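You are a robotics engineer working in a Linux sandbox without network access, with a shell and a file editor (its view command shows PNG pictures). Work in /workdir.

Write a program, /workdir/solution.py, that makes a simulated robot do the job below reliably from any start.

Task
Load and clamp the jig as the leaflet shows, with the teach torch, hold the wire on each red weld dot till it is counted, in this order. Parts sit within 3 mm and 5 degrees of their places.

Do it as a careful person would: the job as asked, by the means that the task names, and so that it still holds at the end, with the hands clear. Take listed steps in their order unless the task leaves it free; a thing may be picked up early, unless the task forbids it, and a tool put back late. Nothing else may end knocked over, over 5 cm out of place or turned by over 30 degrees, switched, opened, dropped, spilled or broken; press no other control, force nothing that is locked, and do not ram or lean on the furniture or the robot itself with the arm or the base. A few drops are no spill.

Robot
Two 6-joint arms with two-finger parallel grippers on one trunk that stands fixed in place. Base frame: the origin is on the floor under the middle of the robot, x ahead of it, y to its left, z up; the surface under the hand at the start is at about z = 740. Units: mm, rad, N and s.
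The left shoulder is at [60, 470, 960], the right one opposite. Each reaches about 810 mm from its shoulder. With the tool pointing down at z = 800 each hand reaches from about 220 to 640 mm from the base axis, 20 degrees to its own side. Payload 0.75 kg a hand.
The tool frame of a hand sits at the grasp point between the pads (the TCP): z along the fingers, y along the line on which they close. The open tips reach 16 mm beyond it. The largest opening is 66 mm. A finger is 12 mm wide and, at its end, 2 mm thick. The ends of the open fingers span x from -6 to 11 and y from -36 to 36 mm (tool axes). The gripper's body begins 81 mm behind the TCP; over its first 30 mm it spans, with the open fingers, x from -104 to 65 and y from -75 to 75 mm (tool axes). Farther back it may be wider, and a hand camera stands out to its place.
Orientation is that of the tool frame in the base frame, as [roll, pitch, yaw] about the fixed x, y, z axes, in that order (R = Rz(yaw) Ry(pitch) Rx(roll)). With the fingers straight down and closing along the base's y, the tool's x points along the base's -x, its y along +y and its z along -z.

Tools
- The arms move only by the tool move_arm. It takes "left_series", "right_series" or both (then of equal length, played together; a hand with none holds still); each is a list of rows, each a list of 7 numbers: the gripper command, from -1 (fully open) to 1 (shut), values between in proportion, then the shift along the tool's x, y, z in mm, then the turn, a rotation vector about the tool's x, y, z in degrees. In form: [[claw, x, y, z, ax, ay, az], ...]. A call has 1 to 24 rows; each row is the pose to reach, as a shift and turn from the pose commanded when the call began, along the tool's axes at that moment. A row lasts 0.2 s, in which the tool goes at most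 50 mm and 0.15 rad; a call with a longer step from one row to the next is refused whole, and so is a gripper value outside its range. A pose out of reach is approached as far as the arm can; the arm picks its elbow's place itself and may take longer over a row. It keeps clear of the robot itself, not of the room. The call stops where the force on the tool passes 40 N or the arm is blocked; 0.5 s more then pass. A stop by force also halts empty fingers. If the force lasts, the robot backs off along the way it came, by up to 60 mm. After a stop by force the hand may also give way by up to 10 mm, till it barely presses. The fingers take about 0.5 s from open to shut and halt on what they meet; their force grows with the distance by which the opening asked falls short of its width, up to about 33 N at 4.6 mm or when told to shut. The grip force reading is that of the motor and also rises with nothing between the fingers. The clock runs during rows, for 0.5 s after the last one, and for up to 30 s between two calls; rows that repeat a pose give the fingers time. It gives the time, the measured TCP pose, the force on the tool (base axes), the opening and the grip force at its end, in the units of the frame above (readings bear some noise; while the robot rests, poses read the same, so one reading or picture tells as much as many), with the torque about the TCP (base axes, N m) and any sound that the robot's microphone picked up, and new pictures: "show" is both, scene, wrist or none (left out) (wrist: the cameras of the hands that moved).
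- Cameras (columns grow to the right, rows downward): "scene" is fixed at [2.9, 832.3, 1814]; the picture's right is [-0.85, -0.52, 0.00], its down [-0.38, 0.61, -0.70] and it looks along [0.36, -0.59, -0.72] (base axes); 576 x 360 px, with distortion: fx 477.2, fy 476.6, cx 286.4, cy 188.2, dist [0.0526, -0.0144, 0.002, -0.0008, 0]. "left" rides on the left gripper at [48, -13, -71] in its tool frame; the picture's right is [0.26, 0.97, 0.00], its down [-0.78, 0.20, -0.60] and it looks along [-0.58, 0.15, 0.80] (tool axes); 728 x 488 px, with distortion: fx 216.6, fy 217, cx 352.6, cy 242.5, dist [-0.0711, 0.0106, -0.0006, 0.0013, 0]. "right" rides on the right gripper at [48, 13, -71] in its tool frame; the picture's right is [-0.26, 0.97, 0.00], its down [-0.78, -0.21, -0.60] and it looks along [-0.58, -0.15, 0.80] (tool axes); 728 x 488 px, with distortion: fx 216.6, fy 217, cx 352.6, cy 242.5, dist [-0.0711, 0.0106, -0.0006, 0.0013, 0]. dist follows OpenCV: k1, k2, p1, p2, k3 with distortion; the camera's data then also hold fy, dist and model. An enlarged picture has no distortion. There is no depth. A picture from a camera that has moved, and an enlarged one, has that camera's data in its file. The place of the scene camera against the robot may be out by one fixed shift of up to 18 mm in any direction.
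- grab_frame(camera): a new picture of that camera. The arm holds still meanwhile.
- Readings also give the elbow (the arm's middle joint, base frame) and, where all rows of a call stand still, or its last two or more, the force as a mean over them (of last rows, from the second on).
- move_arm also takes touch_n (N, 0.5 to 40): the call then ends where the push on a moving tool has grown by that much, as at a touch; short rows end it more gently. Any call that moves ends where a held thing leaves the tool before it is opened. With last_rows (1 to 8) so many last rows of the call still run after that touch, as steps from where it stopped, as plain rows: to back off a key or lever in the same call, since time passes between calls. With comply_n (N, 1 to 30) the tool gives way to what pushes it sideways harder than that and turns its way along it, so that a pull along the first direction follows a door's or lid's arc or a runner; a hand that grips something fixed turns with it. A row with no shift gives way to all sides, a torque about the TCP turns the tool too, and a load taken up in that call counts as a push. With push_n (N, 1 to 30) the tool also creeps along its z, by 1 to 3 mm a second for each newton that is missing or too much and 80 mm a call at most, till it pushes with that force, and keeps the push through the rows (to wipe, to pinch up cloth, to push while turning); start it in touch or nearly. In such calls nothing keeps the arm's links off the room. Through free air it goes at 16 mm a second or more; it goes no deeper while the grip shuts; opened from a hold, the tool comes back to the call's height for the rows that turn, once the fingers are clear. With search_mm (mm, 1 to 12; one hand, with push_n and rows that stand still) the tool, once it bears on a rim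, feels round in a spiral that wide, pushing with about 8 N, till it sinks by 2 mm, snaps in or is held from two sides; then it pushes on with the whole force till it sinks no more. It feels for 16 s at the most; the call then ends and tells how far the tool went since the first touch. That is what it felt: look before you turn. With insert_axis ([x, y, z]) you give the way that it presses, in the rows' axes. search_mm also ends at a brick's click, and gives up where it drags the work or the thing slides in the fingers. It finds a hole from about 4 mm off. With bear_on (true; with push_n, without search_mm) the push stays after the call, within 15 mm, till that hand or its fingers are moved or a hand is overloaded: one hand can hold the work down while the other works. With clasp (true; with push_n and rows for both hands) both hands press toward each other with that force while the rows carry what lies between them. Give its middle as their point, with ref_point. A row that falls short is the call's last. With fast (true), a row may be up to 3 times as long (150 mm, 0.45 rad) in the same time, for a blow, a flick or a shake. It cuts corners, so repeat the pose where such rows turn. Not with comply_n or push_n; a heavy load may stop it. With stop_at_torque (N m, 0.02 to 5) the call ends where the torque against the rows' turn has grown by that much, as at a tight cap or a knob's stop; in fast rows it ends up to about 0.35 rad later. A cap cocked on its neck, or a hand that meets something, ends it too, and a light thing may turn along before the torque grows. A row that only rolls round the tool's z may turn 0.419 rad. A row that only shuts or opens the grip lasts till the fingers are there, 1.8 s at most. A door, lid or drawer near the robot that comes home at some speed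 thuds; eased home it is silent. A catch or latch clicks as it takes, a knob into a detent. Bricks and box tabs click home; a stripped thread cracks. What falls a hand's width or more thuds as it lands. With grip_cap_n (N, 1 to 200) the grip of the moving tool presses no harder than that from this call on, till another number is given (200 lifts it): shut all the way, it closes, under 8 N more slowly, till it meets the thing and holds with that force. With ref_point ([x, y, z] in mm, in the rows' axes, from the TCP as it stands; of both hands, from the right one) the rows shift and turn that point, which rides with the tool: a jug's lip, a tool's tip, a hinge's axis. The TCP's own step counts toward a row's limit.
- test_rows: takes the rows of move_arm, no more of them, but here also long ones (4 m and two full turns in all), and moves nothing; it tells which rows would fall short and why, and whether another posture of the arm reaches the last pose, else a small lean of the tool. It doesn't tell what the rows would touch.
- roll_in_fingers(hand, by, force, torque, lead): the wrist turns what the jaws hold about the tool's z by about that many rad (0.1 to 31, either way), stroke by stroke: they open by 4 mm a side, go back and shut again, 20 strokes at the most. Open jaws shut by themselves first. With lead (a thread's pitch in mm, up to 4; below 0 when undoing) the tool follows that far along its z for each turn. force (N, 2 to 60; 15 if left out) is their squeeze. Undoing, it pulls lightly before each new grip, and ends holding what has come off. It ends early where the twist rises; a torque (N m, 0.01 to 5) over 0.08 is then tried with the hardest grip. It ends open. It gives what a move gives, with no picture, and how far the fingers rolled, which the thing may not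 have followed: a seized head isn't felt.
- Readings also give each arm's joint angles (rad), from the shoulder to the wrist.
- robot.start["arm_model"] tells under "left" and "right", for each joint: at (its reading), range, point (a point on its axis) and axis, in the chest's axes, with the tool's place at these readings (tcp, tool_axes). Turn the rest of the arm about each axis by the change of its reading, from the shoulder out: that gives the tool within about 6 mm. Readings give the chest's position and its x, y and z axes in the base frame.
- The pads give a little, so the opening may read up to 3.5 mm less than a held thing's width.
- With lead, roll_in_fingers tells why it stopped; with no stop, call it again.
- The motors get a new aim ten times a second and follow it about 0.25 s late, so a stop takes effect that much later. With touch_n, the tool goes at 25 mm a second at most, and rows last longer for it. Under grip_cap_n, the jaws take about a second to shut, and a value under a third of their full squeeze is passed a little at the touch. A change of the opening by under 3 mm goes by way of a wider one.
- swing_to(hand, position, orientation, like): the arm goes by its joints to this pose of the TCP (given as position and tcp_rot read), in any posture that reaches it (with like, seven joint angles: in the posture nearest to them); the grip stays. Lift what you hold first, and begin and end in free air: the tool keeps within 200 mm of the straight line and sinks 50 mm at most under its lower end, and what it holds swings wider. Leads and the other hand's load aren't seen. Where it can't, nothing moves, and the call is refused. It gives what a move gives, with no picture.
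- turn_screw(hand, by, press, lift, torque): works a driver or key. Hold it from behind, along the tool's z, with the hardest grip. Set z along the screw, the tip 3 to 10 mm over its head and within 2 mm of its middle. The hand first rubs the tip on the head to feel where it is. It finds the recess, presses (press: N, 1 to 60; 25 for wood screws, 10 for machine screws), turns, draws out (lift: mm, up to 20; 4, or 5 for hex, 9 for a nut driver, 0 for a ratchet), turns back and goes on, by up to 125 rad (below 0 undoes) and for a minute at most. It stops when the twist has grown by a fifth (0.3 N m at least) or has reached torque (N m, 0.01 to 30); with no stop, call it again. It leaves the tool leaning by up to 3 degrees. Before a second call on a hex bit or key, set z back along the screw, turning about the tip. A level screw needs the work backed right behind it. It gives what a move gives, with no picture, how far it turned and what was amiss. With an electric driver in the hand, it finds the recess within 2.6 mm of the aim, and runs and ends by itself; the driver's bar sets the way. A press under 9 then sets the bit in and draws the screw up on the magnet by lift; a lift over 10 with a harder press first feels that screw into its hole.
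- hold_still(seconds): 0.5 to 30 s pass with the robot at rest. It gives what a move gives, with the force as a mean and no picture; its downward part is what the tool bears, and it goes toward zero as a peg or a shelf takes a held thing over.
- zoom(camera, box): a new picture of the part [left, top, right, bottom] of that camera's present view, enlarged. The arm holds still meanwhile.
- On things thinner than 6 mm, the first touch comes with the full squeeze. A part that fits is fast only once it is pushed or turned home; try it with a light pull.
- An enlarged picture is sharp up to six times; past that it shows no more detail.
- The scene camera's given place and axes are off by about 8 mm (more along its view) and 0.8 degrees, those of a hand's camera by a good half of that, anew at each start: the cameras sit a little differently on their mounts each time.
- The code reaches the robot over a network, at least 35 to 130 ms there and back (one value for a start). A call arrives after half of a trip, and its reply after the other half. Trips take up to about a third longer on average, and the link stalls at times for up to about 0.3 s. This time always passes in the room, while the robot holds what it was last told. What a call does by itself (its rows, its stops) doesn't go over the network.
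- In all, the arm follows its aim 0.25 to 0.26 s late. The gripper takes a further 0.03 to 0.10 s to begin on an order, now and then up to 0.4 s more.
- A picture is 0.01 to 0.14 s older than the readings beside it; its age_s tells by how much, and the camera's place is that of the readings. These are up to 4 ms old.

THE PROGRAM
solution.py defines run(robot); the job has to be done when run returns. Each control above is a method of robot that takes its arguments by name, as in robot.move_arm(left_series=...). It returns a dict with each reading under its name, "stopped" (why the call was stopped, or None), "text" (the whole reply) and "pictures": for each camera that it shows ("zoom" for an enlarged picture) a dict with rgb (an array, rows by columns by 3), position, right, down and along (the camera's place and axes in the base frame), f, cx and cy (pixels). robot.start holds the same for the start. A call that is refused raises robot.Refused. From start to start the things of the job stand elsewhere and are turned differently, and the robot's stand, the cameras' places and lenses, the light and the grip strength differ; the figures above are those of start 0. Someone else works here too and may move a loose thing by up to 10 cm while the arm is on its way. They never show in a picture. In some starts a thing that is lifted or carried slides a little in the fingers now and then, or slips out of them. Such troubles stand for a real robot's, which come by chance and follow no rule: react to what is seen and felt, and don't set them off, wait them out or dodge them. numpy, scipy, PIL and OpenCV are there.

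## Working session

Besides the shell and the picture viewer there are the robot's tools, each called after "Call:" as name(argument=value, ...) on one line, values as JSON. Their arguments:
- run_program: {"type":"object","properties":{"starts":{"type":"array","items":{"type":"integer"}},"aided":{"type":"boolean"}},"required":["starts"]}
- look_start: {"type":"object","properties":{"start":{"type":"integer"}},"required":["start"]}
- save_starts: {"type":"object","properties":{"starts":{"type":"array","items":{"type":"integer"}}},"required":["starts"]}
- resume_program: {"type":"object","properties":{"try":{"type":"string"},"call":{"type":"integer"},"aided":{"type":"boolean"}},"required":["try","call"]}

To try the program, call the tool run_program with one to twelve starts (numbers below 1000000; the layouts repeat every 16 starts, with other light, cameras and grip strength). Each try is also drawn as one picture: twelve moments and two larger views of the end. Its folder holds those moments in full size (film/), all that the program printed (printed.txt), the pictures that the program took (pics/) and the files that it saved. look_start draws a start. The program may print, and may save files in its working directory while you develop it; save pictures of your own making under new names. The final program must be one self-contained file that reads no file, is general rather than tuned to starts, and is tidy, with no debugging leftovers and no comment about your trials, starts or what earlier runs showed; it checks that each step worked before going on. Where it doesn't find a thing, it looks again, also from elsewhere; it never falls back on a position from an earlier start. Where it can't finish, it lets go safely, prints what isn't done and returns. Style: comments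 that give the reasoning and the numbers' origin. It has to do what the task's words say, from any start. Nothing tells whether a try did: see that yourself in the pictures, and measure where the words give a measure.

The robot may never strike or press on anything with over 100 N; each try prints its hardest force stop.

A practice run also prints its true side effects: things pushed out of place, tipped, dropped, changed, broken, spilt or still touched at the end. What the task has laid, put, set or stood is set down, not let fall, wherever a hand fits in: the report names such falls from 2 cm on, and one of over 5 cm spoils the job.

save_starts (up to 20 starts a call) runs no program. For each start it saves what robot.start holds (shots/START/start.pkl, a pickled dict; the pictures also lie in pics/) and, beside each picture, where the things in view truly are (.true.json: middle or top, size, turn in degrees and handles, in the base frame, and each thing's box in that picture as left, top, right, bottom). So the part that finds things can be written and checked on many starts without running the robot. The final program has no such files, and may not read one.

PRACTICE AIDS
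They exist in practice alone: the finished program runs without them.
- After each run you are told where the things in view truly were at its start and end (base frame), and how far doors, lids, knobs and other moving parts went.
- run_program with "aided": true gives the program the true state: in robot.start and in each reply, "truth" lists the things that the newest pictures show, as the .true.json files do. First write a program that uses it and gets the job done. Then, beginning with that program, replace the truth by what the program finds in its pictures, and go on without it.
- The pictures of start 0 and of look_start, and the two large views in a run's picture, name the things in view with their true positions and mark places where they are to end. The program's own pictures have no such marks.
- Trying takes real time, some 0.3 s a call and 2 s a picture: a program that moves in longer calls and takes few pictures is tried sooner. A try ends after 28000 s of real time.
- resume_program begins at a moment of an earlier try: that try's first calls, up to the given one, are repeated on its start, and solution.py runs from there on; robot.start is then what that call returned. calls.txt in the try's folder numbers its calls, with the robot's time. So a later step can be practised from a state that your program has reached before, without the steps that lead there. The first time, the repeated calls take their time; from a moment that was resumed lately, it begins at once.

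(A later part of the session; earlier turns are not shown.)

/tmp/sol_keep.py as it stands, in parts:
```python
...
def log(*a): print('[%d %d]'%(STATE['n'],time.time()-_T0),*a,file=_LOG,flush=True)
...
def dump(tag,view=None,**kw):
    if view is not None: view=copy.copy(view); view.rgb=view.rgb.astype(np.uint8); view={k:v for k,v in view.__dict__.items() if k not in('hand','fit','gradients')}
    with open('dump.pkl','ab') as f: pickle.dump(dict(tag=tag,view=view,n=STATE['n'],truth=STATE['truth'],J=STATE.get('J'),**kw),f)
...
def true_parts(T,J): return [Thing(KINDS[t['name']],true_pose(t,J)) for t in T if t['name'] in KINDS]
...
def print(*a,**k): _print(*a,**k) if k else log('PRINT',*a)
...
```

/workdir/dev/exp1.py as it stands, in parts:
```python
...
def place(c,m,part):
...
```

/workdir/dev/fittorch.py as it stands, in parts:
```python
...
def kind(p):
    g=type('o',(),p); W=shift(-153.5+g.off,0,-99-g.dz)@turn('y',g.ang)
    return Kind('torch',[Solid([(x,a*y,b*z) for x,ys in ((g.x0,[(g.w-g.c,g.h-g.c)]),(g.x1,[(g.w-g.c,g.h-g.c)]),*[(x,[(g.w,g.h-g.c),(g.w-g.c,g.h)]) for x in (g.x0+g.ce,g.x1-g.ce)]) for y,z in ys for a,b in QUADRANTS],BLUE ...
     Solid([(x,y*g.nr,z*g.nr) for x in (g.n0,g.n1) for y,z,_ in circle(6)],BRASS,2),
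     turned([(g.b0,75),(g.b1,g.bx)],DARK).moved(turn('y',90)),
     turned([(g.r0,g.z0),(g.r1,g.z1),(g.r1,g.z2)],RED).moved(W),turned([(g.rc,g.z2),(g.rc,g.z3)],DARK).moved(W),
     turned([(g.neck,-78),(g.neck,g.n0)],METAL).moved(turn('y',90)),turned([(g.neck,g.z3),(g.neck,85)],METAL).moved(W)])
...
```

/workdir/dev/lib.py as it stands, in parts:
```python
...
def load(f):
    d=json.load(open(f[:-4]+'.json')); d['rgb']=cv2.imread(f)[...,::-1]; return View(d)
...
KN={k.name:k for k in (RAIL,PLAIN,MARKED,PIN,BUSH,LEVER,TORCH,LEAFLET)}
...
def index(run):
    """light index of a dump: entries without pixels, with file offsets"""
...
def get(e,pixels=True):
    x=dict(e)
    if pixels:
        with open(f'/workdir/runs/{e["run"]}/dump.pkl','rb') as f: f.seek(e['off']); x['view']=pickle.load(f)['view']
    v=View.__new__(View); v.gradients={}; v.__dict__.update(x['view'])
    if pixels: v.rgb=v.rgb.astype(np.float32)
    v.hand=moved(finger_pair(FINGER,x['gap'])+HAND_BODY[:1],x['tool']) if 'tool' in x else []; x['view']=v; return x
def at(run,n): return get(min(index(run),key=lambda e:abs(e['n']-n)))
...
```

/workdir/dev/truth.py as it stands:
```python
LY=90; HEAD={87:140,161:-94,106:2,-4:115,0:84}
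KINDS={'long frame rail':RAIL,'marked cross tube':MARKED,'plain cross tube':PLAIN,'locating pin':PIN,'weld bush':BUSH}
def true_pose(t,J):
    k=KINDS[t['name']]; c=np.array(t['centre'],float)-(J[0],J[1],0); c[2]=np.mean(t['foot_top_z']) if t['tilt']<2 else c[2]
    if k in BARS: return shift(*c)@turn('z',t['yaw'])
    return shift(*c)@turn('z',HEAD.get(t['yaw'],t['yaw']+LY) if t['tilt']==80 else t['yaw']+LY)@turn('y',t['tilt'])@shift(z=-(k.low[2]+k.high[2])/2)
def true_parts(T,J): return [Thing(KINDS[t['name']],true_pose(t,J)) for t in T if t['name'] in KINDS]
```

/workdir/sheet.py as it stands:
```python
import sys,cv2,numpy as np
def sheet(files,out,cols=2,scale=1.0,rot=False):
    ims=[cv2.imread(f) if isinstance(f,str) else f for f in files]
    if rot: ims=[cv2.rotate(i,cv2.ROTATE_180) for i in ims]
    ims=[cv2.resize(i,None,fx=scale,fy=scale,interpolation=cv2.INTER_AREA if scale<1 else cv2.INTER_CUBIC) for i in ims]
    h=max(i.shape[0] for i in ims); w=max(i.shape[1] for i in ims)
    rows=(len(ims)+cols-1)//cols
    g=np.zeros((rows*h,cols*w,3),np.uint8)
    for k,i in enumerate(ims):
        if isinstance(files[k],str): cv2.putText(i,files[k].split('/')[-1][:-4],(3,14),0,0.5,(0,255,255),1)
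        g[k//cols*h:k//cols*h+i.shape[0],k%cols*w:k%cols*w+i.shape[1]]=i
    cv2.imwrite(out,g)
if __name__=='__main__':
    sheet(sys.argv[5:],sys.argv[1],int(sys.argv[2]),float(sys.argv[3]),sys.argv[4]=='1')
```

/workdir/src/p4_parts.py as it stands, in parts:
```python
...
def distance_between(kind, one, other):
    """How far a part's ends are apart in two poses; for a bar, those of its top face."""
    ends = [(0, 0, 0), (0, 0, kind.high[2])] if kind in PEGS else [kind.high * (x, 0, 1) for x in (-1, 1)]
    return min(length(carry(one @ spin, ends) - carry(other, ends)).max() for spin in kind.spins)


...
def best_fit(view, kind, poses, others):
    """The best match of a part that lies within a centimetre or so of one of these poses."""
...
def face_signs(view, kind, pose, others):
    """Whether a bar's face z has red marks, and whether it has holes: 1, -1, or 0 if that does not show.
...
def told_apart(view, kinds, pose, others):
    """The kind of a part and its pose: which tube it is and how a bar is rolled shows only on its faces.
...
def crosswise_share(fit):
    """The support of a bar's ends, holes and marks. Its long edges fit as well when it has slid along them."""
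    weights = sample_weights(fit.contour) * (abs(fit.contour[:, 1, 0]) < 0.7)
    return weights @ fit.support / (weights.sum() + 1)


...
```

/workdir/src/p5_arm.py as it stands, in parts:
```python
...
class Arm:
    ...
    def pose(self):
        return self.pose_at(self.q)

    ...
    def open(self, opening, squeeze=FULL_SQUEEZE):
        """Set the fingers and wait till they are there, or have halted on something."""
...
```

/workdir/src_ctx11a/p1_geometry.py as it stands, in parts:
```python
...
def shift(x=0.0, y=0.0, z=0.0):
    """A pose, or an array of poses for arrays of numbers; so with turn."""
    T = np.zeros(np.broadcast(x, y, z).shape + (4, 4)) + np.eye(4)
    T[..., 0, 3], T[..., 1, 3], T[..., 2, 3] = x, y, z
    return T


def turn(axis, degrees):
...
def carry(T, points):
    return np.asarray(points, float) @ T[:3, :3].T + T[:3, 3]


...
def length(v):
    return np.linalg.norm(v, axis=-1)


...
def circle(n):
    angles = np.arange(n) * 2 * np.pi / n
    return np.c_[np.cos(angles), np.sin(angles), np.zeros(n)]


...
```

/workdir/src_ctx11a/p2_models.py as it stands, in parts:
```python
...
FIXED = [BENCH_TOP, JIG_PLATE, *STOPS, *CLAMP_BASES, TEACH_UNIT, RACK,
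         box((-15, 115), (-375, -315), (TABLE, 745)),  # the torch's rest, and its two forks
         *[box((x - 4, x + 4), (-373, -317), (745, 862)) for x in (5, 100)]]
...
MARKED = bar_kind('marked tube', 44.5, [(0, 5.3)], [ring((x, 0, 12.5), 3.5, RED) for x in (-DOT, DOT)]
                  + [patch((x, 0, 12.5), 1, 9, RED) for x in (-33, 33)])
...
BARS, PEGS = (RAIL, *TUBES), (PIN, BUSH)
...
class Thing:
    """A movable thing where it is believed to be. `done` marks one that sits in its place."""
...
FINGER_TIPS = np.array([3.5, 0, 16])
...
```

View /workdir/v/a.png

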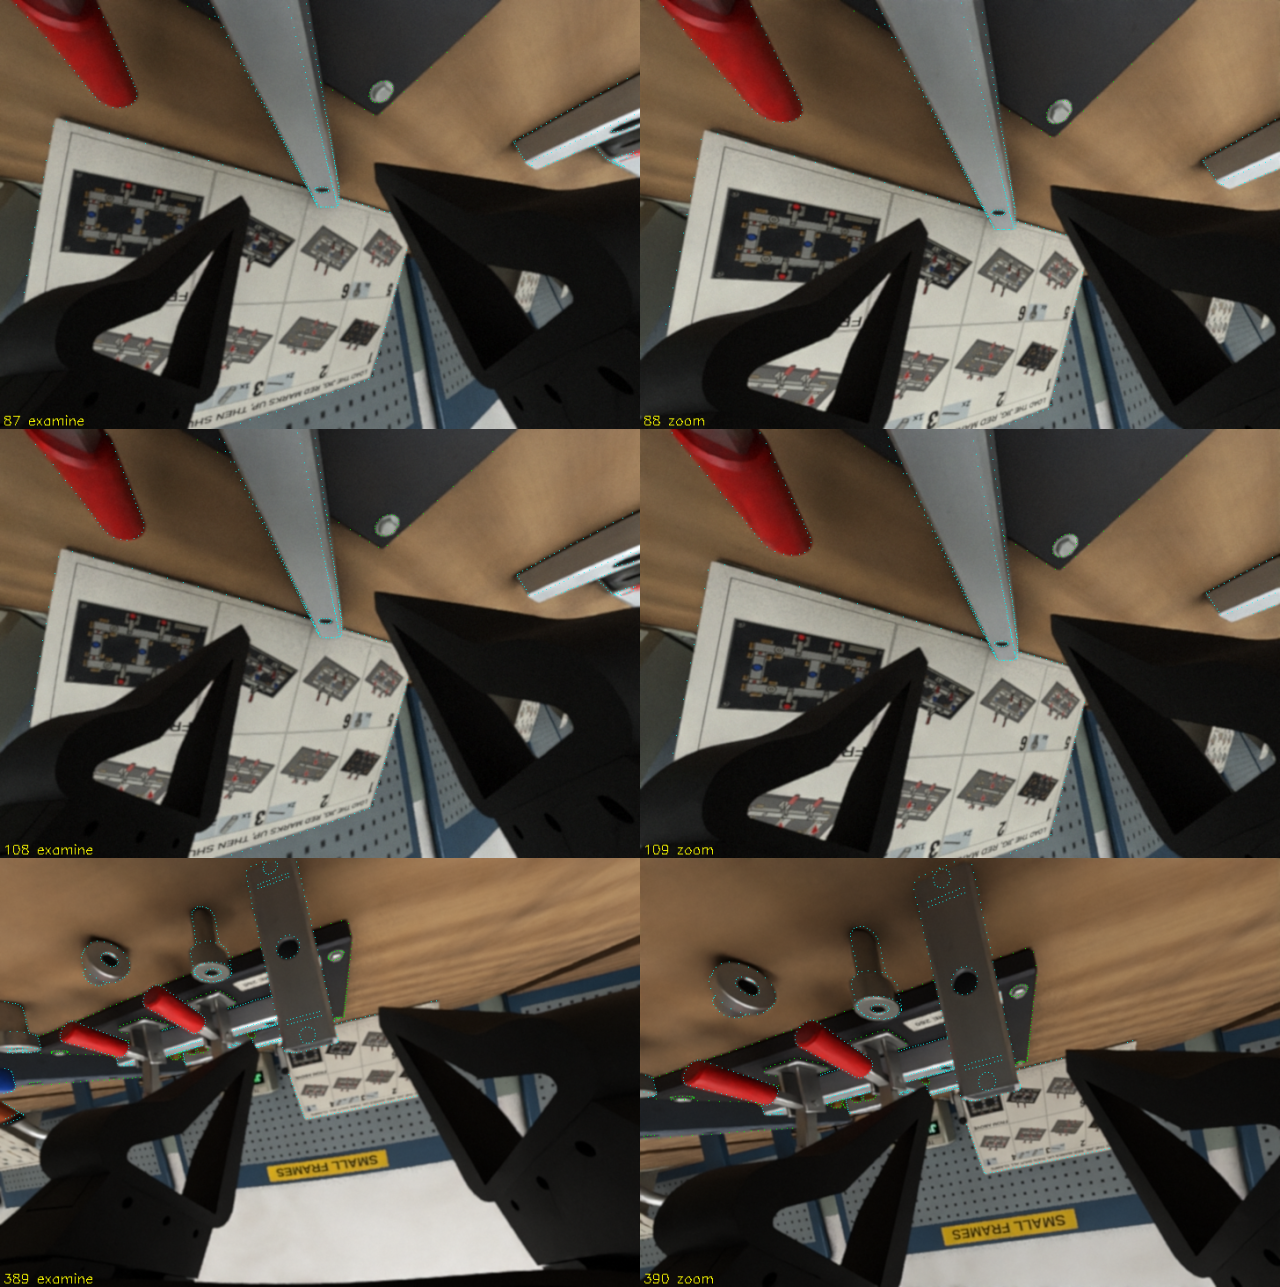

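```bash
cd /workdir/dev; export OMP_NUM_THREADS=1 OPENBLAS_NUM_THREADS=1; cat b_ends.py; cat ../src/p6_plan.py; sed -n '/^def sample_weights/,$p' ../src/p3_vision.py
```

```text
from lib import *
RUNS=[r.split('/')[-1] for r in sorted(glob.glob('/workdir/runs/01[89]_start*')+glob.glob('/workdir/runs/020_start*')) if os.path.exists(r+'/dump.pkl')]
def feats(kind,fit):
    if not len(fit.contour): return [0]*6
    beyond = fit.contour[:, 0, 0] / (kind.high[0] - 0.5); w=sample_weights(fit.contour); S=np.array(fit.support)
    ends = [np.mean(S[end]) if end.sum() > 3 else np.nan for end in (beyond > 1, beyond < -1)]
    cr=abs(fit.contour[:,1,0])<0.7
    return [fit.share,*ends,(w*S)[cr].sum()/(w[cr].sum()+1),cr.sum(),len(w)]
out=[]; rng=np.random.default_rng(0)
for run in RUNS[int(sys.argv[1])::2]:
    E=index(run)
    for a,b in zip(E,E[1:]):
        if a['tag']!='examine' or b['tag']!='zoom': continue
        th=[Thing(KN[n],p) for n,p in b['things']]; tip=carry(b['tool'],FINGER_TIPS)
        P=min([t for t in th if t.kind in BARS+PEGS],key=lambda t:min(length(s.points[:,:2]-tip[:2]).min() for s in t.solids)-10*(t.kind in PEGS))
        if P.kind not in BARS: continue
        T=[t for t in true_parts(b['truth'],b['J']) if t.kind is P.kind]
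        if not T: continue
        T=min(T,key=lambda t:length(t.place-P.place))
        d=get(b); oth=FIXED+[s for t in th if t is not P for s in t.solids]
        for off in (0,rng.choice([-1,1])*rng.uniform(18,45),rng.choice([-1,1])*rng.uniform(45,100)):
            fit=best_fit(d['view'],P.kind,[P.pose@shift(off)],oth)
            out.append((run,b['n'],P.kind.name,off,length(fit.pose[:2,3]-T.place[:2]),abs(P.place[0])<70 and abs(P.place[1])<130,*feats(P.kind,fit)))
pickle.dump(out,open('/tmp/ends%s.pkl'%sys.argv[1],'wb'))


# ------------------------------------------------------------------ planning

def hold(along, height, lean, deep=0.0, skew=0.0):
    """The tool's pose, leaning about y and skewed about itself, its tips `deep` beyond (along, 0, height)."""
    return shift(along, 0, height) @ turn('y', 180 + lean) @ turn('z', skew) @ shift(z=deep) @ shift(*-FINGER_TIPS)


def holds_of(kind):
    """The ways to hold a kind of part: the tool's poses in its frame, its widths there, their costs."""
    leans = np.array([0, 10, 20, 28, 35, 42, 48, 55])
    if kind in BARS:
        offsets = range(-75, 76, 15) if kind is RAIL else (-25, -10, 0, 10, 25)
        roll, along, lean = combinations((0, 90, 180, 270), offsets, np.union1d(leans, -leans))
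        return turn('x', roll) @ hold(along, -3, lean), np.full(len(lean), 25), (along / 25) ** 2
    # By the head from any side; by the stem where a fallen peg's head is hemmed in.
    head, stem = kind.solids
    ways = [(max(7, head.high[2] / 2), lean, 2 * head.high[0], 0) for lean in (*leans, 65, 80, 95, 110)]
    ways += [(head.high[2] - 3.5, lean, 2 * head.high[0], 3) for lean in leans[3:]]  # for more reach
    ways += [(height, lean, 2 * stem.high[0], 2) for height in (-13, stem.low[2] + 7) for lean in (80, 95, 110, 130)]
    height, lean, width, cost = np.r_[ways, np.array(ways[1:]) * (1, -1, 1, 1)].T
    return hold(0, height, lean, 3.5), width, cost


def makeshift_holds(arms, kind, pose, obstacles):
    """The six best of the shallow and skewed holds on a peg at this pose: by its head, or end to end."""
    height, lean, skew = combinations((kind.high[2] / 2, kind.high[2] - 3.5), range(-130, 131, 5), range(-30, 31, 15))
    spin, slope, askew, flip = combinations((0, 4, 8), (90, 98), (-15, 0, 15), (-90, 90))
    holds = np.r_[hold(0, height, lean, 1.2, skew),
                  turn('z', spin) @ hold(0, (kind.low[2] + kind.high[2]) / 2, slope, 0, askew + flip)]
    widths = np.r_[20 * np.cos(np.radians(skew)) + 12 * np.sin(np.radians(abs(skew))),
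                   kind.high[2] - kind.low[2] + abs(askew) / 8]
    awkward = np.r_[3 + abs(skew) / 10 + 3 * (height > kind.high[2] / 2), 6 + abs(askew) / 5]
    tools = pose @ kind.spins @ holds[:, None]
    costs = np.min([reach_cost(arm, tools) for arm in arms], 0) + awkward[:, None]
    for h, s in np.argwhere(np.isfinite(costs)):
        costs[h, s] += crowding(tools[h, s], widths[h] + 8, obstacles)
    best = np.argsort(costs.min(1))[:6]
    return holds[best], widths[best], awkward[best]


def strain(q):
    """What a posture costs: nothing in mid-range, much near the limits, where moves get rough."""
    margins = np.minimum(q - LOWEST, HIGHEST - q)
    cost = 7 * (np.maximum(1 - margins / (20, 8, 25, 30, 28, 15), 0) ** 2).sum(-1)
    return np.where((margins > (1, 0.4, 1, 3, 2, 3)).all(-1), cost, np.inf)


def reach_cost(arm, tools, lift=60):
    """What it costs an arm to grip or let go at these poses, and to lift straight up from them.

    The fingers have to close about level, and the less they lean the better.
    """
    lean = tilt(-tools[..., :3, 2])
    costs = np.where((abs(tools[..., 2, 1]) < 0.6) & (lean < 58),
                     (lean / 42) ** 2 + 10 * tools[..., 2, 1] ** 2, np.inf)
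    fit = np.isfinite(costs)
    low, high = arm.joints_for(tools[fit]), arm.joints_for(shift(z=lift) @ tools[fit])
    costs[fit] += np.maximum(strain(low), strain(high)) + (abs(high - low).max(-1) / 25) ** 4
    # Whatever has kept the hand from a pose is likely to do so within 80 mm and 12 degrees of it.
    for pose in arm.unreached:
        costs[fit] += 10 * np.exp(-(((tools[fit] - pose) / (0.3, 0.3, 0.3, 80)) ** 2).sum((-2, -1)))
    return costs


def hand_gap(pose, opening, obstacles):
    """The hand's room at a pose. Its body is modelled more roughly than its fingers."""
    return clearance(moved(finger_pair(FINGER, opening), pose), obstacles,
                     clearance(moved(HAND_BODY, pose), obstacles) - 3)


def crowding(pose, opening, obstacles):
    """What the things around cost the hand, which comes and goes straight from above."""
    gap = hand_gap(pose, opening, obstacles)
    return 12 / (gap + 1.5) - 12 / 18.5 if gap > 0.5 else np.inf


def free_spots(kind, rests, obstacles):
    """Poses in which a part can be left on the bench, and a cost for each one's lack of room."""
    obstacles = [solid for solid in obstacles if solid is not BENCH_TOP]
    # Only the strip in front of the jig is in easy reach of both hands, so it is searched more finely.
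    places = shift(*np.c_[combinations(range(-195, -140, 15), range(-255, 256, 15)),
                          combinations(range(-165, 200, 36), range(-300, 460, 36))], TABLE)
    spots, gaps = [], []
    for rest in rests:
        yaws = range(0, 360, 30) if rest is not kind.rests[0] else range(0, 180, 30) if kind in BARS else [0]
        frames, corners = (places[:, None] @ turn('z', yaws)).reshape(-1, 4, 4), carry(rest, kind.corners)
        column = box(*zip(corners.min(0)[:2], corners.max(0)[:2]), (2, 140), spacing=12)
        edge = BENCH_TOP.low[0] + (12 if kind in PEGS else 4)  # a peg may roll
        spots += list(frames @ rest)
        gaps += [clearance([there], obstacles, min(25, there.low[0] - edge)) for there in map(column.moved, frames)]
    spots, gaps = np.array(spots), np.array(gaps)
    return spots[gaps > 8], 30 / gaps[gaps > 8]


def ways_out(part, obstacles):
    """The shortest drag in each direction after which a part can go up: it may lie under a clamp's handle."""
    def gap(offset):
        return clearance(moved(part.bulk, shift(*offset)), [solid for solid in obstacles if solid is not BENCH_TOP], 4)

    def headroom(drag):
        return min(gap(drag + (0, 0, z)) for z in (12, 30, 50))

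    drags, lying = [], min(2, gap((0, 0, 3)))
    for way in circle(8) if headroom(np.zeros(3)) < -1 else []:
        passed = itertools.takewhile(lambda drag: gap(drag + (0, 0, 3)) > lying - 0.5, np.outer(range(5, 95, 5), way))
        drags += itertools.islice((drag for drag in passed if headroom(drag) > 3), 1)
    return shift(*np.transpose(drags or [np.zeros(3)]))


class Move:
    """One carry: the arm, its grip on the part, and the part's poses before and after."""

    def __init__(self, part, arm, grip, width, source, target, in_jig, cost):
        self.part, self.arm, self.grip, self.width = part, arm, grip, width
        self.source, self.target, self.in_jig, self.cost = source, target, in_jig, cost


def plan_move(arms, part, slots, obstacles):
    """The next carry on a part's way to the first of these slots, or None if there is no way.

    With no slots, the way ends anywhere on the bench. A bar that no hand reaches squarely is
    gripped as if it lay rolled a little, for so it will once the fingers have shut.
    """
    def easy(plan):
        tool = plan.source @ plan.grip
        return plan.arm.held or reach_cost(plan.arm, tool[None]) + crowding(tool, plan.width + 8, obstacles) < 7

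    kind, holds, plans = part.kind, holds_of(part.kind), []
    sunk = max(0, TABLE - min(solid.low[2] for solid in part.solids))
    for roll in (0, 10, -10, 18, -18, 26, -26) if kind in BARS else [0]:
        pose = shift(z=sunk + abs(roll) / 8) @ part.pose @ turn('x', roll)
        plans += plans_from(pose, *holds, arms, part, slots, obstacles)
        if any(map(easy, plans)):
            break
    else:
        if kind in PEGS:
            holds = map(np.concatenate, zip(holds, makeshift_holds(arms, kind, pose, obstacles)))
            plans += plans_from(pose, *holds, arms, part, slots, obstacles)
    return min(plans, key=lambda plan: plan.cost, default=None)


def plans_from(pose, holds, widths, awkward, arms, part, slots, obstacles):
    """The first carries of the best ways with one carry, two, and so on till one way is cheap.

    A way may lead over free spots or the other slots, where the part changes hands or grips. Costs
    are first those of reach alone; those of crowding, which take long to find, are added for the
    best way until that has them all.
    """
    kind = part.kind
    holder = [a for a, arm in enumerate(arms) if arm.held is part]
    for a in holder:
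        holds, widths, awkward = np.r_[[arms[a].grip], holds], np.r_[arms[a].gap + 1, widths], np.r_[0, awkward]
    # A peg is let go just over its seat, so that the fingertips stay off the frame.
    poses = np.array([pose] + [shift(z=3 * (kind in PEGS)) @ slot for slot in slots])

    def reach_costs(poses):
        return np.array([[reach_cost(arm, pose @ kind.spins @ holds[:, None]) + awkward[:, None] / 2
                          for arm in arms] for pose in poses], np.float32)

    def cheapest(carries, tolls, goals):
        least = costs.min(-1)
        while True:
            to_go, choices = np.where(goals, tolls, np.inf), []
            for _ in range(carries):
                onward = least + to_go[:, None, None]
                totals = (least + onward.min(0)).reshape(len(poses), -1)
                choices.insert(0, (totals, onward.argmin(0)))
                to_go = totals.min(1) + tolls
            if np.isinf(totals[0].min()):
                return None
            at, grasps = 0, []
            for options, ends in choices:
                way = np.unravel_index(options[at].argmin(), ends.shape)
                grasps += [(end, *way, costs[end][way].argmin()) for end in (at, ends[way])]
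                at = ends[way]
            if known.issuperset(grasps):
                (_, a, h, s), (at, _, _, t) = grasps[:2]
                return Move(part, arms[a], holds[h], widths[h], pose @ kind.spins[s],
                            poses[at] @ kind.spins[t], at <= len(slots), totals[0].min())
            at, a, h, s = grasp = min(set(grasps) - known)
            opening = widths[h] + (5 if 0 < at <= len(slots) else 8)
            costs[grasp] += crowding(poses[at] @ kind.spins[s] @ holds[h], opening, obstacles)
            least[at, a, h] = costs[at, a, h].min()
            known.add(grasp)

    costs, known, plans = reach_costs(poses), set(), []
    costs[0] = np.maximum(costs[0], reach_costs(ways_out(part, obstacles) @ pose).min(0))
    for a in holder:
        costs[0], costs[0, a, 0, 0], known = np.inf, 0, {(0, a, 0, 0)}
    tolls = np.r_[np.inf, np.where(np.arange(len(slots)), 7, 0)]
    if slots:
        plans.append(cheapest(1, tolls, np.arange(len(poses)) == 1))
    # A fallen peg may be laid down another way round; a rolled bar is righted by standing it on end.
    # A pin is too slender to be stood on its tip.
    fallen = (pose @ kind.spins)[:, 2, 2].max() < 0.85
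    rests = [kind.rests[k] for k in ([1] if kind is PIN else [0] if not fallen else [0, 1] if kind is BUSH else [0, 4])]
    for carries in (2, 3, 4) if slots else (1, 2, 3):
        if np.isinf(costs[0]).all() or any(plan and plan.cost < 12 * carries - 17 for plan in plans):
            break
        if len(poses) == 1 + len(slots):
            spots, cramped = free_spots(kind, rests, obstacles)
            poses, costs = np.r_[poses, spots], np.r_[costs, reach_costs(spots)]
            tolls = np.r_[tolls, 5 + cramped + length(spots[:, :3, 3] - part.place) / 400]  # 5 a carry
        away = (length(poses[:, :3, 3] - part.place) > 60) & ((poses[:, 2, 2] > 0.9) | (kind in PEGS))
        plans.append(cheapest(carries, tolls, np.arange(len(poses)) == 1 if slots else away))
    return list(filter(None, plans))


def plan_drag(arms, part, obstacles):
    """The arm, and its first and last pose, to roll or drag a part sideways under its shut fingertips."""
    k = 2 if part.kind in PEGS else 0
    homeward = min(((arm.shoulder[:3, 3] - part.place) * (1, 1, 0) for arm in arms), key=length)
    across = unit(homeward if abs(part.pose[2, k]) > 0.9 else np.cross(part.pose[:3, k], (0, 0, 1)))
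    axis = part.place + np.outer(np.linspace(part.kind.low[k], part.kind.high[k], 8)[1:-1], part.pose[:3, k])
    crests = [column[np.min([solid.distance(column) for solid in part.solids], 0) < 0.5][-1]
              for column in axis[:, None] + np.outer(range(20), (0, 0, 1))]
    aside, lean, roll = combinations((-15, 0, 15), np.r_[0:31:10, 36:52:3], (-30, 0, 30, 150, 180, 210))
    for way in sorted((across, -across), key=lambda way: -clearance(
            moved(part.solids, shift(*25 * way + (0, 0, 30))), obstacles, 30)):
        strokes = []
        nearing = [arm for arm in arms if way @ unit(part.place - arm.shoulder[:3, 3]) < 0.2]
        for arm, crest in itertools.product(nearing, crests):
            tools = shift(*crest) @ turn('z', heading(crest - arm.shoulder[:3, 3]) + aside) @ hold(0, 0, -lean, 0, roll)
            tools = shift(z=5 * np.sin(np.radians(lean)) - 4) @ tools  # the tips' lower corner 4 mm deep
            tools = np.stack([shift(*-4 * way) @ tools, shift(*30 * way) @ tools], 1)
            costs = reach_cost(arm, tools, 30).mean(1)
            for i in np.argsort(costs)[:min(40, np.isfinite(costs).sum())]:
                gap = min(hand_gap(tool, 0, obstacles) for tool in tools[i])
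                strokes += [(costs[i] - 2 * min(gap, 5), arm, *tools[i])] * int(gap > -1.5)
        if strokes:
            return min(strokes, key=lambda stroke: stroke[0])[1:]
    raise Trouble('no hand can get at a %s' % part.kind.name)
def sample_weights(contour):
    """Bare metal often mirrors its background so well that its edge does not show."""
    return np.where(contour[:, 4].any(1), 1, 0.4)


def search(view, contour, about, spread, trials):
    """The step of `about` that lays a contour best on edges: a grid over 3 sigma of `spread`."""
    stride = 1 + len(contour) // 110
    pixels, normals, motion = view.linearise(contour[::stride], about)
    root = np.linalg.cholesky(spread)
    _, sizes, ways = np.linalg.svd((motion @ root).reshape(-1, 6) / np.sqrt(len(pixels)), full_matrices=False)
    pitch = 1.25
    while np.prod(2 * np.round(3 * sizes / pitch) + 1) > trials:
        pitch *= 1.25
    counts = np.round(3 * sizes / pitch).astype(int)
    grid = combinations(*[np.arange(-n, n + 1) * 3 / max(n, 1) for n in counts]).T
    steps = grid @ ways @ root.T
    places = pixels + (steps @ motion.reshape(-1, 6).T).reshape(len(steps), -1, 2)
    scores = view.support(places, normals, contour[::stride, 4], 0.6 * pitch).mean(1) - 0.004 * (grid ** 2).sum(1)
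    return steps[scores.argmax()], pitch


def match(view, outline, own, others, about, spread, rough=False):
    """Fit an outline to the picture by a step of the frame `about`, of covariance `spread`.

    The solids `own` move with the outline, `others` stay; both may hide parts of it.
    """
    def contour_at(step):
        T = about @ to_pose(step) @ inverse(about)
        seen = view.contour(carry_outline(T, outline), moved(own, T) + others)
        return carry_outline(inverse(T), seen)

    contour = contour_at(np.zeros(6))
    if len(contour) < 8:
        return Match()
    step, pitch = search(view, contour, about, spread, 600 if rough else 4000)
    prior = np.linalg.inv(spread)
    for k, reach in enumerate([2 + 1.5 * pitch, 2 + pitch, 3, 2.5, 2, 2, 2][:4 if rough else 7]):
        if k in (0, 3) and not rough:
            contour = contour_at(step)
            if len(contour) < 8:
                return Match()
        frame = about @ to_pose(step)
        pixels, normals, motion = view.linearise(carry_outline(frame @ inverse(about), contour), frame)
        across = np.arange(-reach - 1, reach + 1.01, 0.25)
        colours = sample(view.rgb, pixels[:, None] + across[:, None] * normals[:, None])
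        strength = np.maximum(edge_strength(colours[:, :-6] - colours[:, 6:], contour[:, 4:]), 0)
        peak = (strength[:, 1:-1] >= strength[:, :-2]) & (strength[:, 1:-1] > strength[:, 2:])
        strength, across = strength[:, 1:-1], across[4:-4]
        best = (strength * peak * np.exp(-(across / reach) ** 2)).argmax(1)
        top = (strength * peak)[np.arange(len(best)), best]
        crest = np.maximum(strength - 0.75 * top[:, None], 1e-9) * (abs(across - across[best, None]) < 1.1)
        miss = crest @ across / crest.sum(1)
        # Grain is about 4 grey levels; a clear edge is good to 0.6 px; far misses are other things.
        weight = top ** 2 / (top ** 2 + 12 ** 2) / (1 + (miss / (0.3 * reach)) ** 2) ** 2 / 0.6 ** 2
        slope = np.einsum('ni,nij->nj', normals, motion)
        information = slope.T * weight @ slope
        change = np.linalg.solve(information + prior, slope.T * weight @ miss - prior @ step)
        step = to_step(to_pose(step) @ to_pose(change))
    # The models are true to 0.3 mm.
    slack = 0.3 * length(slope[:, :3])
    support = view.support(pixels + normals * np.clip(miss, -slack, slack)[:, None], normals, contour[:, 4], 0.75)
    return Match(step, contour, support, information)


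def blobs(mask, least):
    _, _, stats, centres = cv2.connectedComponentsWithStats(mask.astype(np.uint8))
    return centres[1:][stats[1:, cv2.CC_STAT_AREA] >= least]


def brass_blobs(view):
    """Brass lacks blue far more than the bench's wood does, and has more green than the red grips."""
    red, green, blue = np.moveaxis(view.rgb, 2, 0)
    return blobs(((green - blue) / (green + blue + 20) > 0.27) & (green > 0.55 * red), 5)


def from_above(view, z, xs, ys):
    """The picture laid on the level z: rows run along x, columns along y."""
    points = combinations(xs, ys, [z]).T
    return sample(view.rgb, view.project(points).reshape(len(xs), len(ys), 2)), points


def jig_guesses(view):
    """Places in the robot's frame at which the picture shows the stops' pattern, best first."""
    xs, ys = np.arange(100, 900, 2.0), np.arange(-700, 700, 2.0)
    _, green, blue = np.moveaxis(from_above(view, PLATE + 7, xs, ys)[0], 2, 0)
    pattern = np.zeros((101, 161), np.float32)
    for stop in STOPS:
        (i, j), (k, l) = np.round([stop.low[:2] / 2, stop.high[:2] / 2]).astype(int) + (50, 80)
        pattern[i:k + 1, j:l + 1] = 1
    score = cv2.matchTemplate((green - blue) / (green + blue + 20),
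                              cv2.GaussianBlur(pattern, (0, 0), 1.5), cv2.TM_CCOEFF_NORMED)
    return [shift(xs[i + 50], ys[j + 80]) for i, j in peaks(score, 15, 0.15)[:3]]


def peaks(score, apart, least):
    """The cells of a map's local maxima, highest first."""
    highest = cv2.dilate(score, np.ones((2 * apart + 1,) * 2, np.uint8))
    cells = np.argwhere((score == highest) & (score > least))
    return cells[np.argsort(-score[tuple(cells.T)])]


def align_with_stops(view):
    """Correct a camera's pose that is up to 20 degrees and some centimetres off.

    Any two blobs, laid on two stops that are as far apart, give a turn; the best turns are refined.
    """
    def axes(rays):
        middle, across = unit(rays[0] + rays[1]), unit(rays[0] - rays[1])
        return np.stack([middle, across, np.cross(middle, across)], -1)

    def misses(step, start):
        """From each stop to the nearest blob, levelling off at 6 mm since some stops are hidden."""
        sights = carry(inverse(start @ to_pose(step)), stops)
        gaps = seen[(sights @ seen.T).argmax(1)] * length(sights)[:, None] - sights
        return np.r_[(gaps / np.hypot(length(gaps), 6)[:, None]).ravel(), step[:3] / 50]

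    pixels = brass_blobs(view)
    if len(pixels) < 8:
        return False
    seen = view.rays(pixels) @ view.pose[:3, :3]
    stops = carry(inverse(view.pose), [stop.points.mean(0) for stop in STOPS])
    pairs = np.argwhere(seen @ unit(stops).T > np.cos(np.radians(28)))
    if len(set(pairs[:, 0])) < 8:
        return False
    drawn = pairs[np.random.default_rng(0).integers(len(pairs), size=(2, 80000))]
    a, b = seen[drawn[..., 0]], unit(stops)[drawn[..., 1]]
    alike = np.argsort(abs(length(a[0] - a[1]) - length(b[0] - b[1])) + 0.2 * length(a[0] - a[1] - b[0] + b[1])
                       > 0.2 * length(b[0] - b[1]) - 0.01, kind='stable')[:3000]
    turns = axes(b[:, alike]) @ axes(a[:, alike]).transpose(0, 2, 1)
    scores = [np.maximum((unit(stops) @ turned @ seen.T).max(1), np.cos(np.radians(2))).sum() for turned in turns]
    starts = [to_pose(np.r_[0, 0, 0, spin])
              for spin in Rotation.from_matrix(turns[np.argsort(scores)[-60::3]]).as_rotvec(degrees=True)]
    fit, start = min(((least_squares(misses, np.zeros(6), x_scale=[5] * 3 + [1] * 3, ftol=1e-4, args=[start]), start)
                      for start in starts), key=lambda pair: pair[0].cost)
    view.pose = view.pose @ start @ to_pose(fit.x)
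    return len(stops) - 2 * fit.cost > 7  # about the number of stops that are hit


def sigmas(*values):
    return np.diag(np.square(values, dtype=float))


def locate_camera(view, others, spread):
    """Fit a camera to the jig. Gives the match, its step now being the camera's own, or None."""
    before = view.pose
    for rough in (False, True):
        view.pose = before
        # A grid search is sure up to about a degree; beyond that the blobs come first.
        if align_with_stops(view) if rough else spread.diagonal()[3:].max() < 1:
            for _ in range(4):  # a fit is held back toward where it began, so a long step calls for another
                fit = match(view, JIG_OUTLINE, FIXED, others, view.pose,
                            sigmas(3, 3, 3, 0.6, 0.6, 0.4) if rough else spread)
                view.pose = view.pose @ inverse(to_pose(fit.step))
                if length(fit.step[:3]) < 2:
                    break
            if fit.share > 0.5 and len(fit.contour) > 70:
                fit.step = to_step(inverse(before) @ view.pose)
                return fit
    view.pose = before
    return None


def measure(view, kind, pose, others, about, spread, rough=False):
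    """Fit a thing that is thought to be at a pose. The match's `pose` is where it is seen."""
    fit = match(view, carry_outline(pose, kind.outline), moved(kind.solids, pose), others, about, spread, rough)
    fit.pose, fit.contour = about @ to_pose(fit.step) @ inverse(about) @ pose, carry_outline(inverse(pose), fit.contour)
    return fit
```

```bash
cd /workdir/dev; export OMP_NUM_THREADS=1 OPENBLAS_NUM_THREADS=1; cat > tmp.py <<'E'
from lib import *
run='024_start172'
z=at(run,390); v=z['view']; th=[Thing(KN[a],p) for a,p in z['things']]; kind=MARKED
part=min([t for t in th if t.kind is kind],key=lambda t:length(t.place[:2]-(-165,135)))
others=FIXED+sum([t.solids for t in th if t is not part],[])
fit=best_fit(v,kind,[part.pose],others); sk,seen=told_apart(v,[kind],fit.pose,others)
print([face_signs(v,kind,f,others) for f in fit.pose@turn('x',[0,90,180,270])])
print(fit.share,crosswise_share(fit),sk.name,np.allclose(seen,fit.pose),distance_between(kind,fit.pose,part.pose))
if not np.allclose(seen,fit.pose):
    fit=best_fit(v,kind,[seen],others); print(' rolled',fit.share,crosswise_share(fit),fit.pose[:3,3]-part.place)
print(v.eye)
for f in sorted(glob.glob('/tmp/ends*.pkl')): print(f)
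out=sum([pickle.load(open(f,'rb')) for f in glob.glob('/tmp/ends[01].pkl')],[])
A=np.array([o[3:] for o in out],float)
good=(A[:,1]<4)&(A[:,2]==0); bad=(A[:,1]>10)&(A[:,3]>0.35)&(A[:,2]==0)
print('good',good.sum(),np.sort(A[good,6])[:25]); print('bad',bad.sum(),np.sort(A[bad,6])[::-1][:40])
E
python tmp.py; grep -h "not where" ../runs/02[34]_start*/log.txt | wc -l;  grep -c "not where" ../runs/02[34]_start*/log.txt
```

```text
[[np.float64(-1.0), np.float64(0.0)], [np.float64(0.0), np.float64(0.0)], [np.float64(0.0), np.float64(0.0)], [np.float64(0.0), np.float64(0.0)]]
0.21509118101150454 0.0920543084527267 marked tube False 1.8701885518992059
 rolled 0.5698322740293321 0.549802473613194 [ 2.32 -0.32 -1.4 ]
[-259.63  145.69  839.48]
/tmp/ends0.pkl
/tmp/ends1.pkl
good 200 [0.23 0.36 0.48 0.49 0.51 0.59 0.7  0.7  0.75 0.77 0.8  0.8  0.81 0.82 0.85 0.85 0.87 0.87 0.87 0.87 0.88 0.89 0.89 0.89 0.9 ]
bad 207 [0.85 0.54 0.53 0.52 0.52 0.51 0.51 0.49 0.49 0.49 0.49 0.48 0.48 0.38 0.37 0.36 0.35 0.34 0.33 0.33 0.32 0.3  0.3  0.29 0.28 0.27 0.26 0.24 0.24 0.24 0.24 0.23 0.21 0.2  0.2  0.19 0.19 0.19 0.19
 0.18]
26
../runs/023_start130/log.txt:0
../runs/023_start143/log.txt:0
../runs/023_start147/log.txt:0
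../runs/023_start149/log.txt:0
../runs/023_start151/log.txt:1
../runs/023_start154/log.txt:0
../runs/023_start160/log.txt:0
../runs/024_start161/log.txt:3
../runs/024_start164/log.txt:0
../runs/024_start166/log.txt:0
../runs/024_start169/log.txt:1
../runs/024_start171/log.txt:20
../runs/024_start172/log.txt:1
../runs/024_start173/log.txt:0
```

```bash
cd /workdir/dev; export OMP_NUM_THREADS=1 OPENBLAS_NUM_THREADS=1; cat > b_stand.py <<'E'
from lib import *
RUNS=[r.split('/')[-1] for r in sorted(glob.glob('/workdir/runs/01[6789]_start*')+glob.glob('/workdir/runs/02*_start*')) if os.path.exists(r+'/dump.pkl') and any(' tilt 9' in l and 'MOVE' in l and ('rail' in l or 'tube' in l) for l in open(r+'/log.txt'))]
rng=np.random.default_rng(0)
def ex(v,kind,pose,oth):
    fit=best_fit(v,kind,[pose],oth); sk,seen=told_apart(v,[kind],fit.pose,oth)
    if not np.allclose(seen,fit.pose): fit=best_fit(v,kind,[seen],oth)
    return '%.2f/%.2f%s(%.0f)'%(fit.share,crosswise_share(fit),'' if sk is kind else '!',length(fit.pose[:3,3]-pose[:3,3]))
for run in RUNS[int(sys.argv[1])::2]:
    E=index(run)
    for a,b in zip(E,E[1:]):
        if a['tag']!='examine' or b['tag']!='zoom': continue
        th=[Thing(KN[n],p) for n,p in b['things']]; tip=carry(b['tool'],FINGER_TIPS)
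        S=[t for t in th if t.kind in BARS and abs(t.pose[2,0])>.9 and length(t.place[:2]-tip[:2])<30]
        if not S: continue
        P=S[0]; d=get(b); oth=FIXED+[s for t in th if t is not P for s in t.solids]
        T=[t for t in true_parts(b['truth'],b['J']) if t.kind is P.kind]; e=min([length(t.place-P.place) for t in T],default=-1)
        print(run,b['n'],P.kind.name,'%.0f'%e,ex(d['view'],P.kind,P.pose,oth),'|',*[ex(d['view'],P.kind,shift(*w*rng.uniform(25,45))@P.pose,oth) for w in circle(6)],flush=True)
E
(python b_stand.py 0 > /tmp/s0 2>&1 &) ; python b_stand.py 1 >/tmp/s1 2>&1; sleep 8; cat /tmp/s0 /tmp/s1; grep -n "^class Thing" -A32 ../src/p2_models.py; for s in 161 169 173; do echo == $s; ./lg ../runs/024_start$s | cut -c1-170 | grep -B3 -A4 "not where"; done
```

```text
016_start109 89 rail 0 0.66/0.38(2) | 0.22/-0.01(4) 0.39/0.08(1) 0.25/0.25(2) 0.29/0.11(10) 0.16/0.05(9) 0.26/0.26(8)
016_start109 94 rail 1 0.81/0.81(1) | 0.22/0.08(16) 0.13/-0.10(11) 0.20/0.06(11) 0.27/0.27(9) 0.28/0.05(11) 0.49/0.44(25)
017_start106 239 marked tube 303 0.64/0.41(8) | 0.13/0.03(16) 0.65/0.32(27) 0.46/0.61(21) 0.44/0.52(9) 0.39/0.42(10) 0.21/0.06(23)
017_start106 243 marked tube 299 0.93/0.89(4) | 0.31/0.31(9) 0.18/0.00(11) 0.18/0.02(19) 0.18/0.07(10) 0.06/0.06(8) 0.20/0.04(12)
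017_start106 262 marked tube 303 0.66/0.28(6) | 0.44/0.53(12) 0.62/0.24(38) 0.38/0.70(10) 0.04/0.03(6) 0.44/0.33(19) 0.50/0.23(26)
017_start106 266 marked tube 300 0.47/0.26(4) | 0.21/0.21(13) 0.35/0.10(7) 0.09/0.08(10) 0.84/0.71(33) 0.07/0.05(8) 0.20/0.05(15)
017_start106 270 marked tube 301 0.86/0.72(2) | 0.41/0.47(17) 0.51/0.68(7) 0.60/0.40(28) 0.37/0.32(13) 0.58/0.83(18) 0.44/0.47(10)
017_start106 273 marked tube 299 0.94/0.91(2) | 0.24/0.24(13) 0.10/0.00(11) 0.40/0.06(16) 0.04/0.03(6) 0.17/0.21(10) 0.19/0.05(14)
017_start106 291 marked tube 303 0.62/0.40(6) | 0.37/0.33(9) 0.40/0.33(18) 0.37/0.31(8) 0.42/0.39(8) 0.42/0.46(12) 0.60/0.35(20)
017_start106 295 marked tube 302 0.33/0.23(4) | 0.40/0.29(7) 0.42/0.06(9) 0.02/0.05(6) 0.46/0.49(31) 0.11/0.01(6) 0.33/0.08(27)
017_start106 298 marked tube 303 0.94/0.91(1) | 0.13/0.13(9) 0.05/0.06(9) 0.30/0.08(12) 0.18/0.18(27) 0.09/0.22(16) 0.15/0.07(22)
017_start106 316 marked tube 303 0.65/0.36(6) | 0.15/0.38(9) 0.42/0.51(15) 0.76/0.62(34) 0.41/0.19(3) 0.39/0.13(7) 0.48/0.25(26)
017_start106 320 marked tube 302 0.45/0.25(1) | 0.21/0.21(10) 0.38/0.03(13) 0.02/-0.01(10) 0.11/0.08(14) 0.09/-0.00(7) 0.29/0.02(20)
017_start106 324 marked tube 303 0.84/0.69(2) | 0.12/0.70(9) 0.49/0.60(20) 0.62/0.48(29) 0.31/0.30(15) 0.39/0.09(13) 0.42/0.56(11)
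017_start106 327 marked tube 301 0.72/0.48(7) | 0.60/0.24(10) 0.12/0.03(13) 0.30/0.03(14) 0.12/0.06(27) 0.09/0.19(13) 0.07/0.03(16)
017_start106 345 marked tube 303 0.60/0.41(8) | 0.50/0.68(18) 0.28/0.31(11) 0.68/0.40(26) 0.39/0.23(18) 0.39/0.30(10) 0.66/0.28(43)
020_start130 145 rail 2 0.59/0.85(4) | 0.48/0.13(7) 0.26/-0.02(14) 0.28/0.24(20) 0.10/-0.08(15) 0.35/0.09(11) 0.27/0.27(5)
020_start130 195 rail 7 0.45/0.81(9) | 0.57/0.12(10) 0.18/0.04(22) 0.21/0.03(21) 0.40/0.25(16) 0.33/-0.13(9) 0.49/0.28(15)
017_start101 251 marked tube 156 0.79/0.58(5) | 0.55/0.35(25) 0.41/0.65(18) 0.35/0.43(5) 0.72/0.45(29) 0.32/0.46(10) 0.35/0.33(10)
017_start101 256 marked tube 153 0.78/0.65(2) | 0.18/0.13(5) 0.35/0.12(7) 0.31/0.17(11) 0.31/0.01(11) 0.29/0.14(12) 0.36/0.13(4)
017_start101 261 marked tube 154 0.66/0.59(6) | 0.37/0.37(15) 0.44/0.47(8) 0.50/0.66(18) 0.74/0.47(34) 0.62/0.77(7) 0.29/0.11(12)
017_start101 266 marked tube 153 0.75/0.64(3) | 0.71/0.54(31) 0.22/0.08(15) 0.34/0.34(10) 0.30/0.33(15) 0.80/0.84(31) 0.29/0.00(9)
017_start101 287 marked tube 219 0.84/0.83(4) | 0.27/0.22(10) 0.45/0.68(13) 0.50/0.38(32) 0.51/0.69(18) 0.43/0.01(8) 0.76/0.72(31)
017_start101 293 marked tube 221 0.53/0.43(1) | 0.02/0.02(2) 0.31/0.11(9) 0.19/0.10(10) 0.82/0.81(33) 0.05/0.04(12) 0.13/0.30(6)
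017_start101 296 marked tube 220 0.94/0.89(2) | 0.18/0.01(23) 0.08/0.18(14) 0.08/0.15(3) 0.21/0.21(20) 0.28/0.28(19) 0.35/0.19(5)
017_start101 317 marked tube 156 0.78/0.56(4) | 0.79/0.54(26) 0.41/0.36(6) 0.40/0.34(12) 0.20/0.10(16) 0.56/0.50(6) 0.38/0.31(11)
017_start101 322 marked tube 154 0.74/0.65(2) | 0.39/0.43(16) 0.42/0.37(29) 0.25/0.03(10) 0.24/0.07(9) 0.42/0.31(12) 0.32/0.15(2)
017_start101 343 marked tube 219 0.84/0.84(5) | 0.42/0.38(8) 0.33/-0.03(12) 0.82/0.77(24) 0.42/-0.03(11) 0.39/0.26(4) 0.84/0.84(31)
017_start101 349 marked tube 224 0.61/0.37(10) | 0.17/0.17(13) 0.35/0.11(7) 0.06/0.06(7) 0.22/-0.03(7) 0.26/0.19(18) 0.17/0.03(15)
017_start101 352 marked tube 227 0.88/0.79(5) | 0.34/0.01(23) 0.11/-0.00(7) 0.21/0.01(3) 0.16/0.05(11) 0.05/0.05(11) 0.09/0.01(16)
017_start101 355 marked tube 224 0.88/0.78(0) | 0.06/0.02(30) 0.03/0.01(8) 0.33/0.01(8) 0.28/0.28(17) 0.56/-0.06(18) 0.05/0.03(11)
017_start101 376 marked tube 156 0.79/0.65(9) | 0.21/0.09(18) 0.42/0.40(15) 0.45/0.47(16) 0.51/0.54(9) 0.53/0.41(2) 0.35/0.40(10)
017_start113 199 rail 0 0.51/0.28(5) | 0.12/-0.02(19) 0.16/0.02(4) 0.06/0.09(15) 0.43/0.19(27) 0.38/0.14(11) 0.26/0.03(7)
017_start113 311 rail 2 0.60/0.61(4) | 0.31/0.05(27) 0.27/0.02(12) 0.29/0.25(29) 0.15/0.36(31) 0.32/0.03(15) 0.26/0.05(11)
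017_start113 317 rail 1 0.72/0.75(6) | 0.36/0.18(5) 0.51/0.20(17) 0.02/0.28(7) 0.33/0.15(14) 0.34/0.10(6) 0.78/0.62(15)
017_start113 323 rail 7 0.43/0.09(9) | 0.12/0.12(11) 0.19/-0.18(8) 0.28/0.18(24) 0.20/0.45(18) 0.24/0.15(2) 0.36/0.09(14)
023_start143 343 marked tube 2 0.79/0.62(2) | 0.80/0.65(23) 0.33/-0.01(9) 0.22/0.05(12) 0.80/0.62(28) 0.34/0.15(10) 0.41/0.21(19)
023_start143 347 marked tube 1 0.83/0.73(1) | 0.50/0.65(16) 0.49/0.70(16) 0.51/0.65(11) 0.52/0.53(14) 0.52/0.66(7) 0.47/0.54(11)
023_start143 351 marked tube 1 0.86/0.88(2) | 0.80/0.73(29) 0.21/0.20(8) 0.21/0.06(15) 0.56/0.53(33) 0.26/0.18(13) 0.30/0.30(9)
023_start143 372 marked tube 1 0.87/0.88(1) | 0.34/0.38(11) 0.39/0.26(19) 0.34/0.07(9) 0.54/0.49(33) 0.35/0.43(18) 0.33/0.15(14)
024_start166 227 rail 1 0.69/0.72(2) | 0.15/-0.01(10) 0.16/0.08(10) 0.17/0.19(5) 0.13/-0.05(14) 0.36/0.12(11) 0.37/0.37(5)
024_start172 390 marked tube 1 0.57/0.55(3) | 0.36/0.41(16) 0.31/0.05(11) 0.34/0.47(29) 0.25/0.31(23) 0.28/0.31(14) 0.38/0.65(18)
130:class Thing:
131-    """A movable thing where it is believed to be. `done` marks one that sits in its place."""
132-
133-    def __init__(self, kind, pose):
134-        self.kind, self.done = kind, False
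135-        self.put(pose)
136-
137-    def put(self, pose):
138-        self.pose, self.place = pose, pose[:3, 3]
139-        self.solids = moved(self.kind.solids, pose)
140-        # An upright peg's stem may be down a hole, and the solids around it have no holes.
141-        self.bulk = self.solids[:1] if self.kind in PEGS and pose[2, 2] > 0.9 else self.solids
142-
143-
144-# The hand, in the tool's frame. A finger's y counts from half the opening.
145-FINGER_TIPS = np.array([3.5, 0, 16])
146-FINGER = Solid([(x, y, z) for z, xs, ys in [
147-    (16.3, (-1.5, 8.4), (0, 1.8)), (-25, (-16, 17), (4, 19.6)), (-55, (-26, 32), (5, 26)),
148-    (-81, (-26, 30), (5, 26))] for x in xs for y in ys])
149-FINGER_END = Solid([(x, y, z) for z, xs, ys in [
150-    (16.8, (-1.5, 8.44), (0.08, 1.84)), (-25, (-15.95, 16.95), (3.96, 19.63))]
151-    for x in xs for y in ys], DARK, 1.5)
152-HAND_BODY = [box((-22, 22), (-77, 77), (-111, -81), spacing=10),  # the fingers' slide
153-             box((-32, 32), (-32, 32), (-235, -111), spacing=15),
154-             box((-112, -32), (-25, 25), (-135, -88), spacing=10),  # a bracket
155-             box((22, 68), (-26, 26), (-110, -73), spacing=10)]  # the camera
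156-
157-
158-def finger_pair(finger, opening):
159-    return [finger.moved(np.diag([1, side, 1, 1]) @ shift(y=opening / 2)) for side in (-1, 1)]
160-
161-
162-def hand_solids(opening):
== 161
78 MOVE bush [1 44 766] tilt 80 r-80 -> [-165 90 750] cost 9
83 spot right c(0.77 0.2) zooms 1
83 exam c(0.77 0.2) 0.32 mv 0.0 T[-.9 0 -.3] 80/80
83 PRINT Trying again: the bush is not where it was.
86 spot right c(0.84 1.2) zooms 1 bu[1 44]T[-.4 -.1 -.3] 80/80
86 MOVE bush [1 44 766] tilt 80 r-80 -> [-165 90 750] cost 9
89 exam c(0.76 0.5) 0.41 mv 0.7 T[-.8 .5 -.3] 80/80
102 grip c(0.74 0.4) 0.50/110 mv 1.4 [-165.2 89.5 764.8] T[.9 -.5 -.2] 80/80
--
665 MOVE bush [-165 -135 750] tilt 80 r-80 -> [-165 -150 750] cost 13
670 spot right c(0.80 0.1) zooms 1
670 exam c(0.80 0.1) 0.38 mv 0.0 T[.1 -1 -.3] 80/80
670 PRINT Trying again: the bush is not where it was.
673 spot right c(0.83 0.4) zooms 1 bu[-165 -133]T[0 .7 -.3] 80/80
673 MOVE bush [-165 -133 750] tilt 80 r-80 -> [-165 -150 750] cost 13
677 spot right c(0.80 0.1) zooms 1 bu[-165 -133]T[.1 .4 -.3] 80/80
677 exam c(0.80 0.1) 0.40 mv 0.0 T[0 .7 -.3] 80/80
677 PRINT Trying again: the bush is not where it was.
677 MOVE bush [-165 -133 750] tilt 80 r-80 -> [-165 -150 750] cost 13
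680 exam c(0.79 0.1) 0.51 mv 0.2 T[-.1 .4 -.3] 80/80
691 grip c(0.77 0.2) 0.43/110 mv 0.1 [-164.8 -150.2 765.1] T[.3 -.1 .1] 80/80
695 MOVE bush [-165 -150 750] tilt 80 r-48 -> [58 -82 784] cost 5
== 169
231 MOVE marked tube [-180 255 752] tilt 0 r+20@0 -> [0 -118 768] cost 2
238 spot right c(- 0.0) zooms 1 ma[-126 253]T[.9 -.4 0] 0/0
238 exam c(- 0.0) 0.01 mv 0.0 T[-53 2 0] 0/0
238 PRINT Trying again: the marked tube is not where it was.
238 MOVE marked tube [-126 253 752] tilt 0 r-28@0 -> [0 -118 768] cost 4
242 exam c(- 0.0) 0.93 mv 0.4 T[.6 -.3 0] 0/0
256 grip c(0.69 0.5) 0.85/2 mv 0.4 [1.4 -116.5 810.2] T[.4 .5 .2] 1/0
263 grip c(0.70 0.1) 0.87/2 mv 0.2 [1.2 -114.3 786.5] T[.2 -.3 0] 0/0
== 173
```

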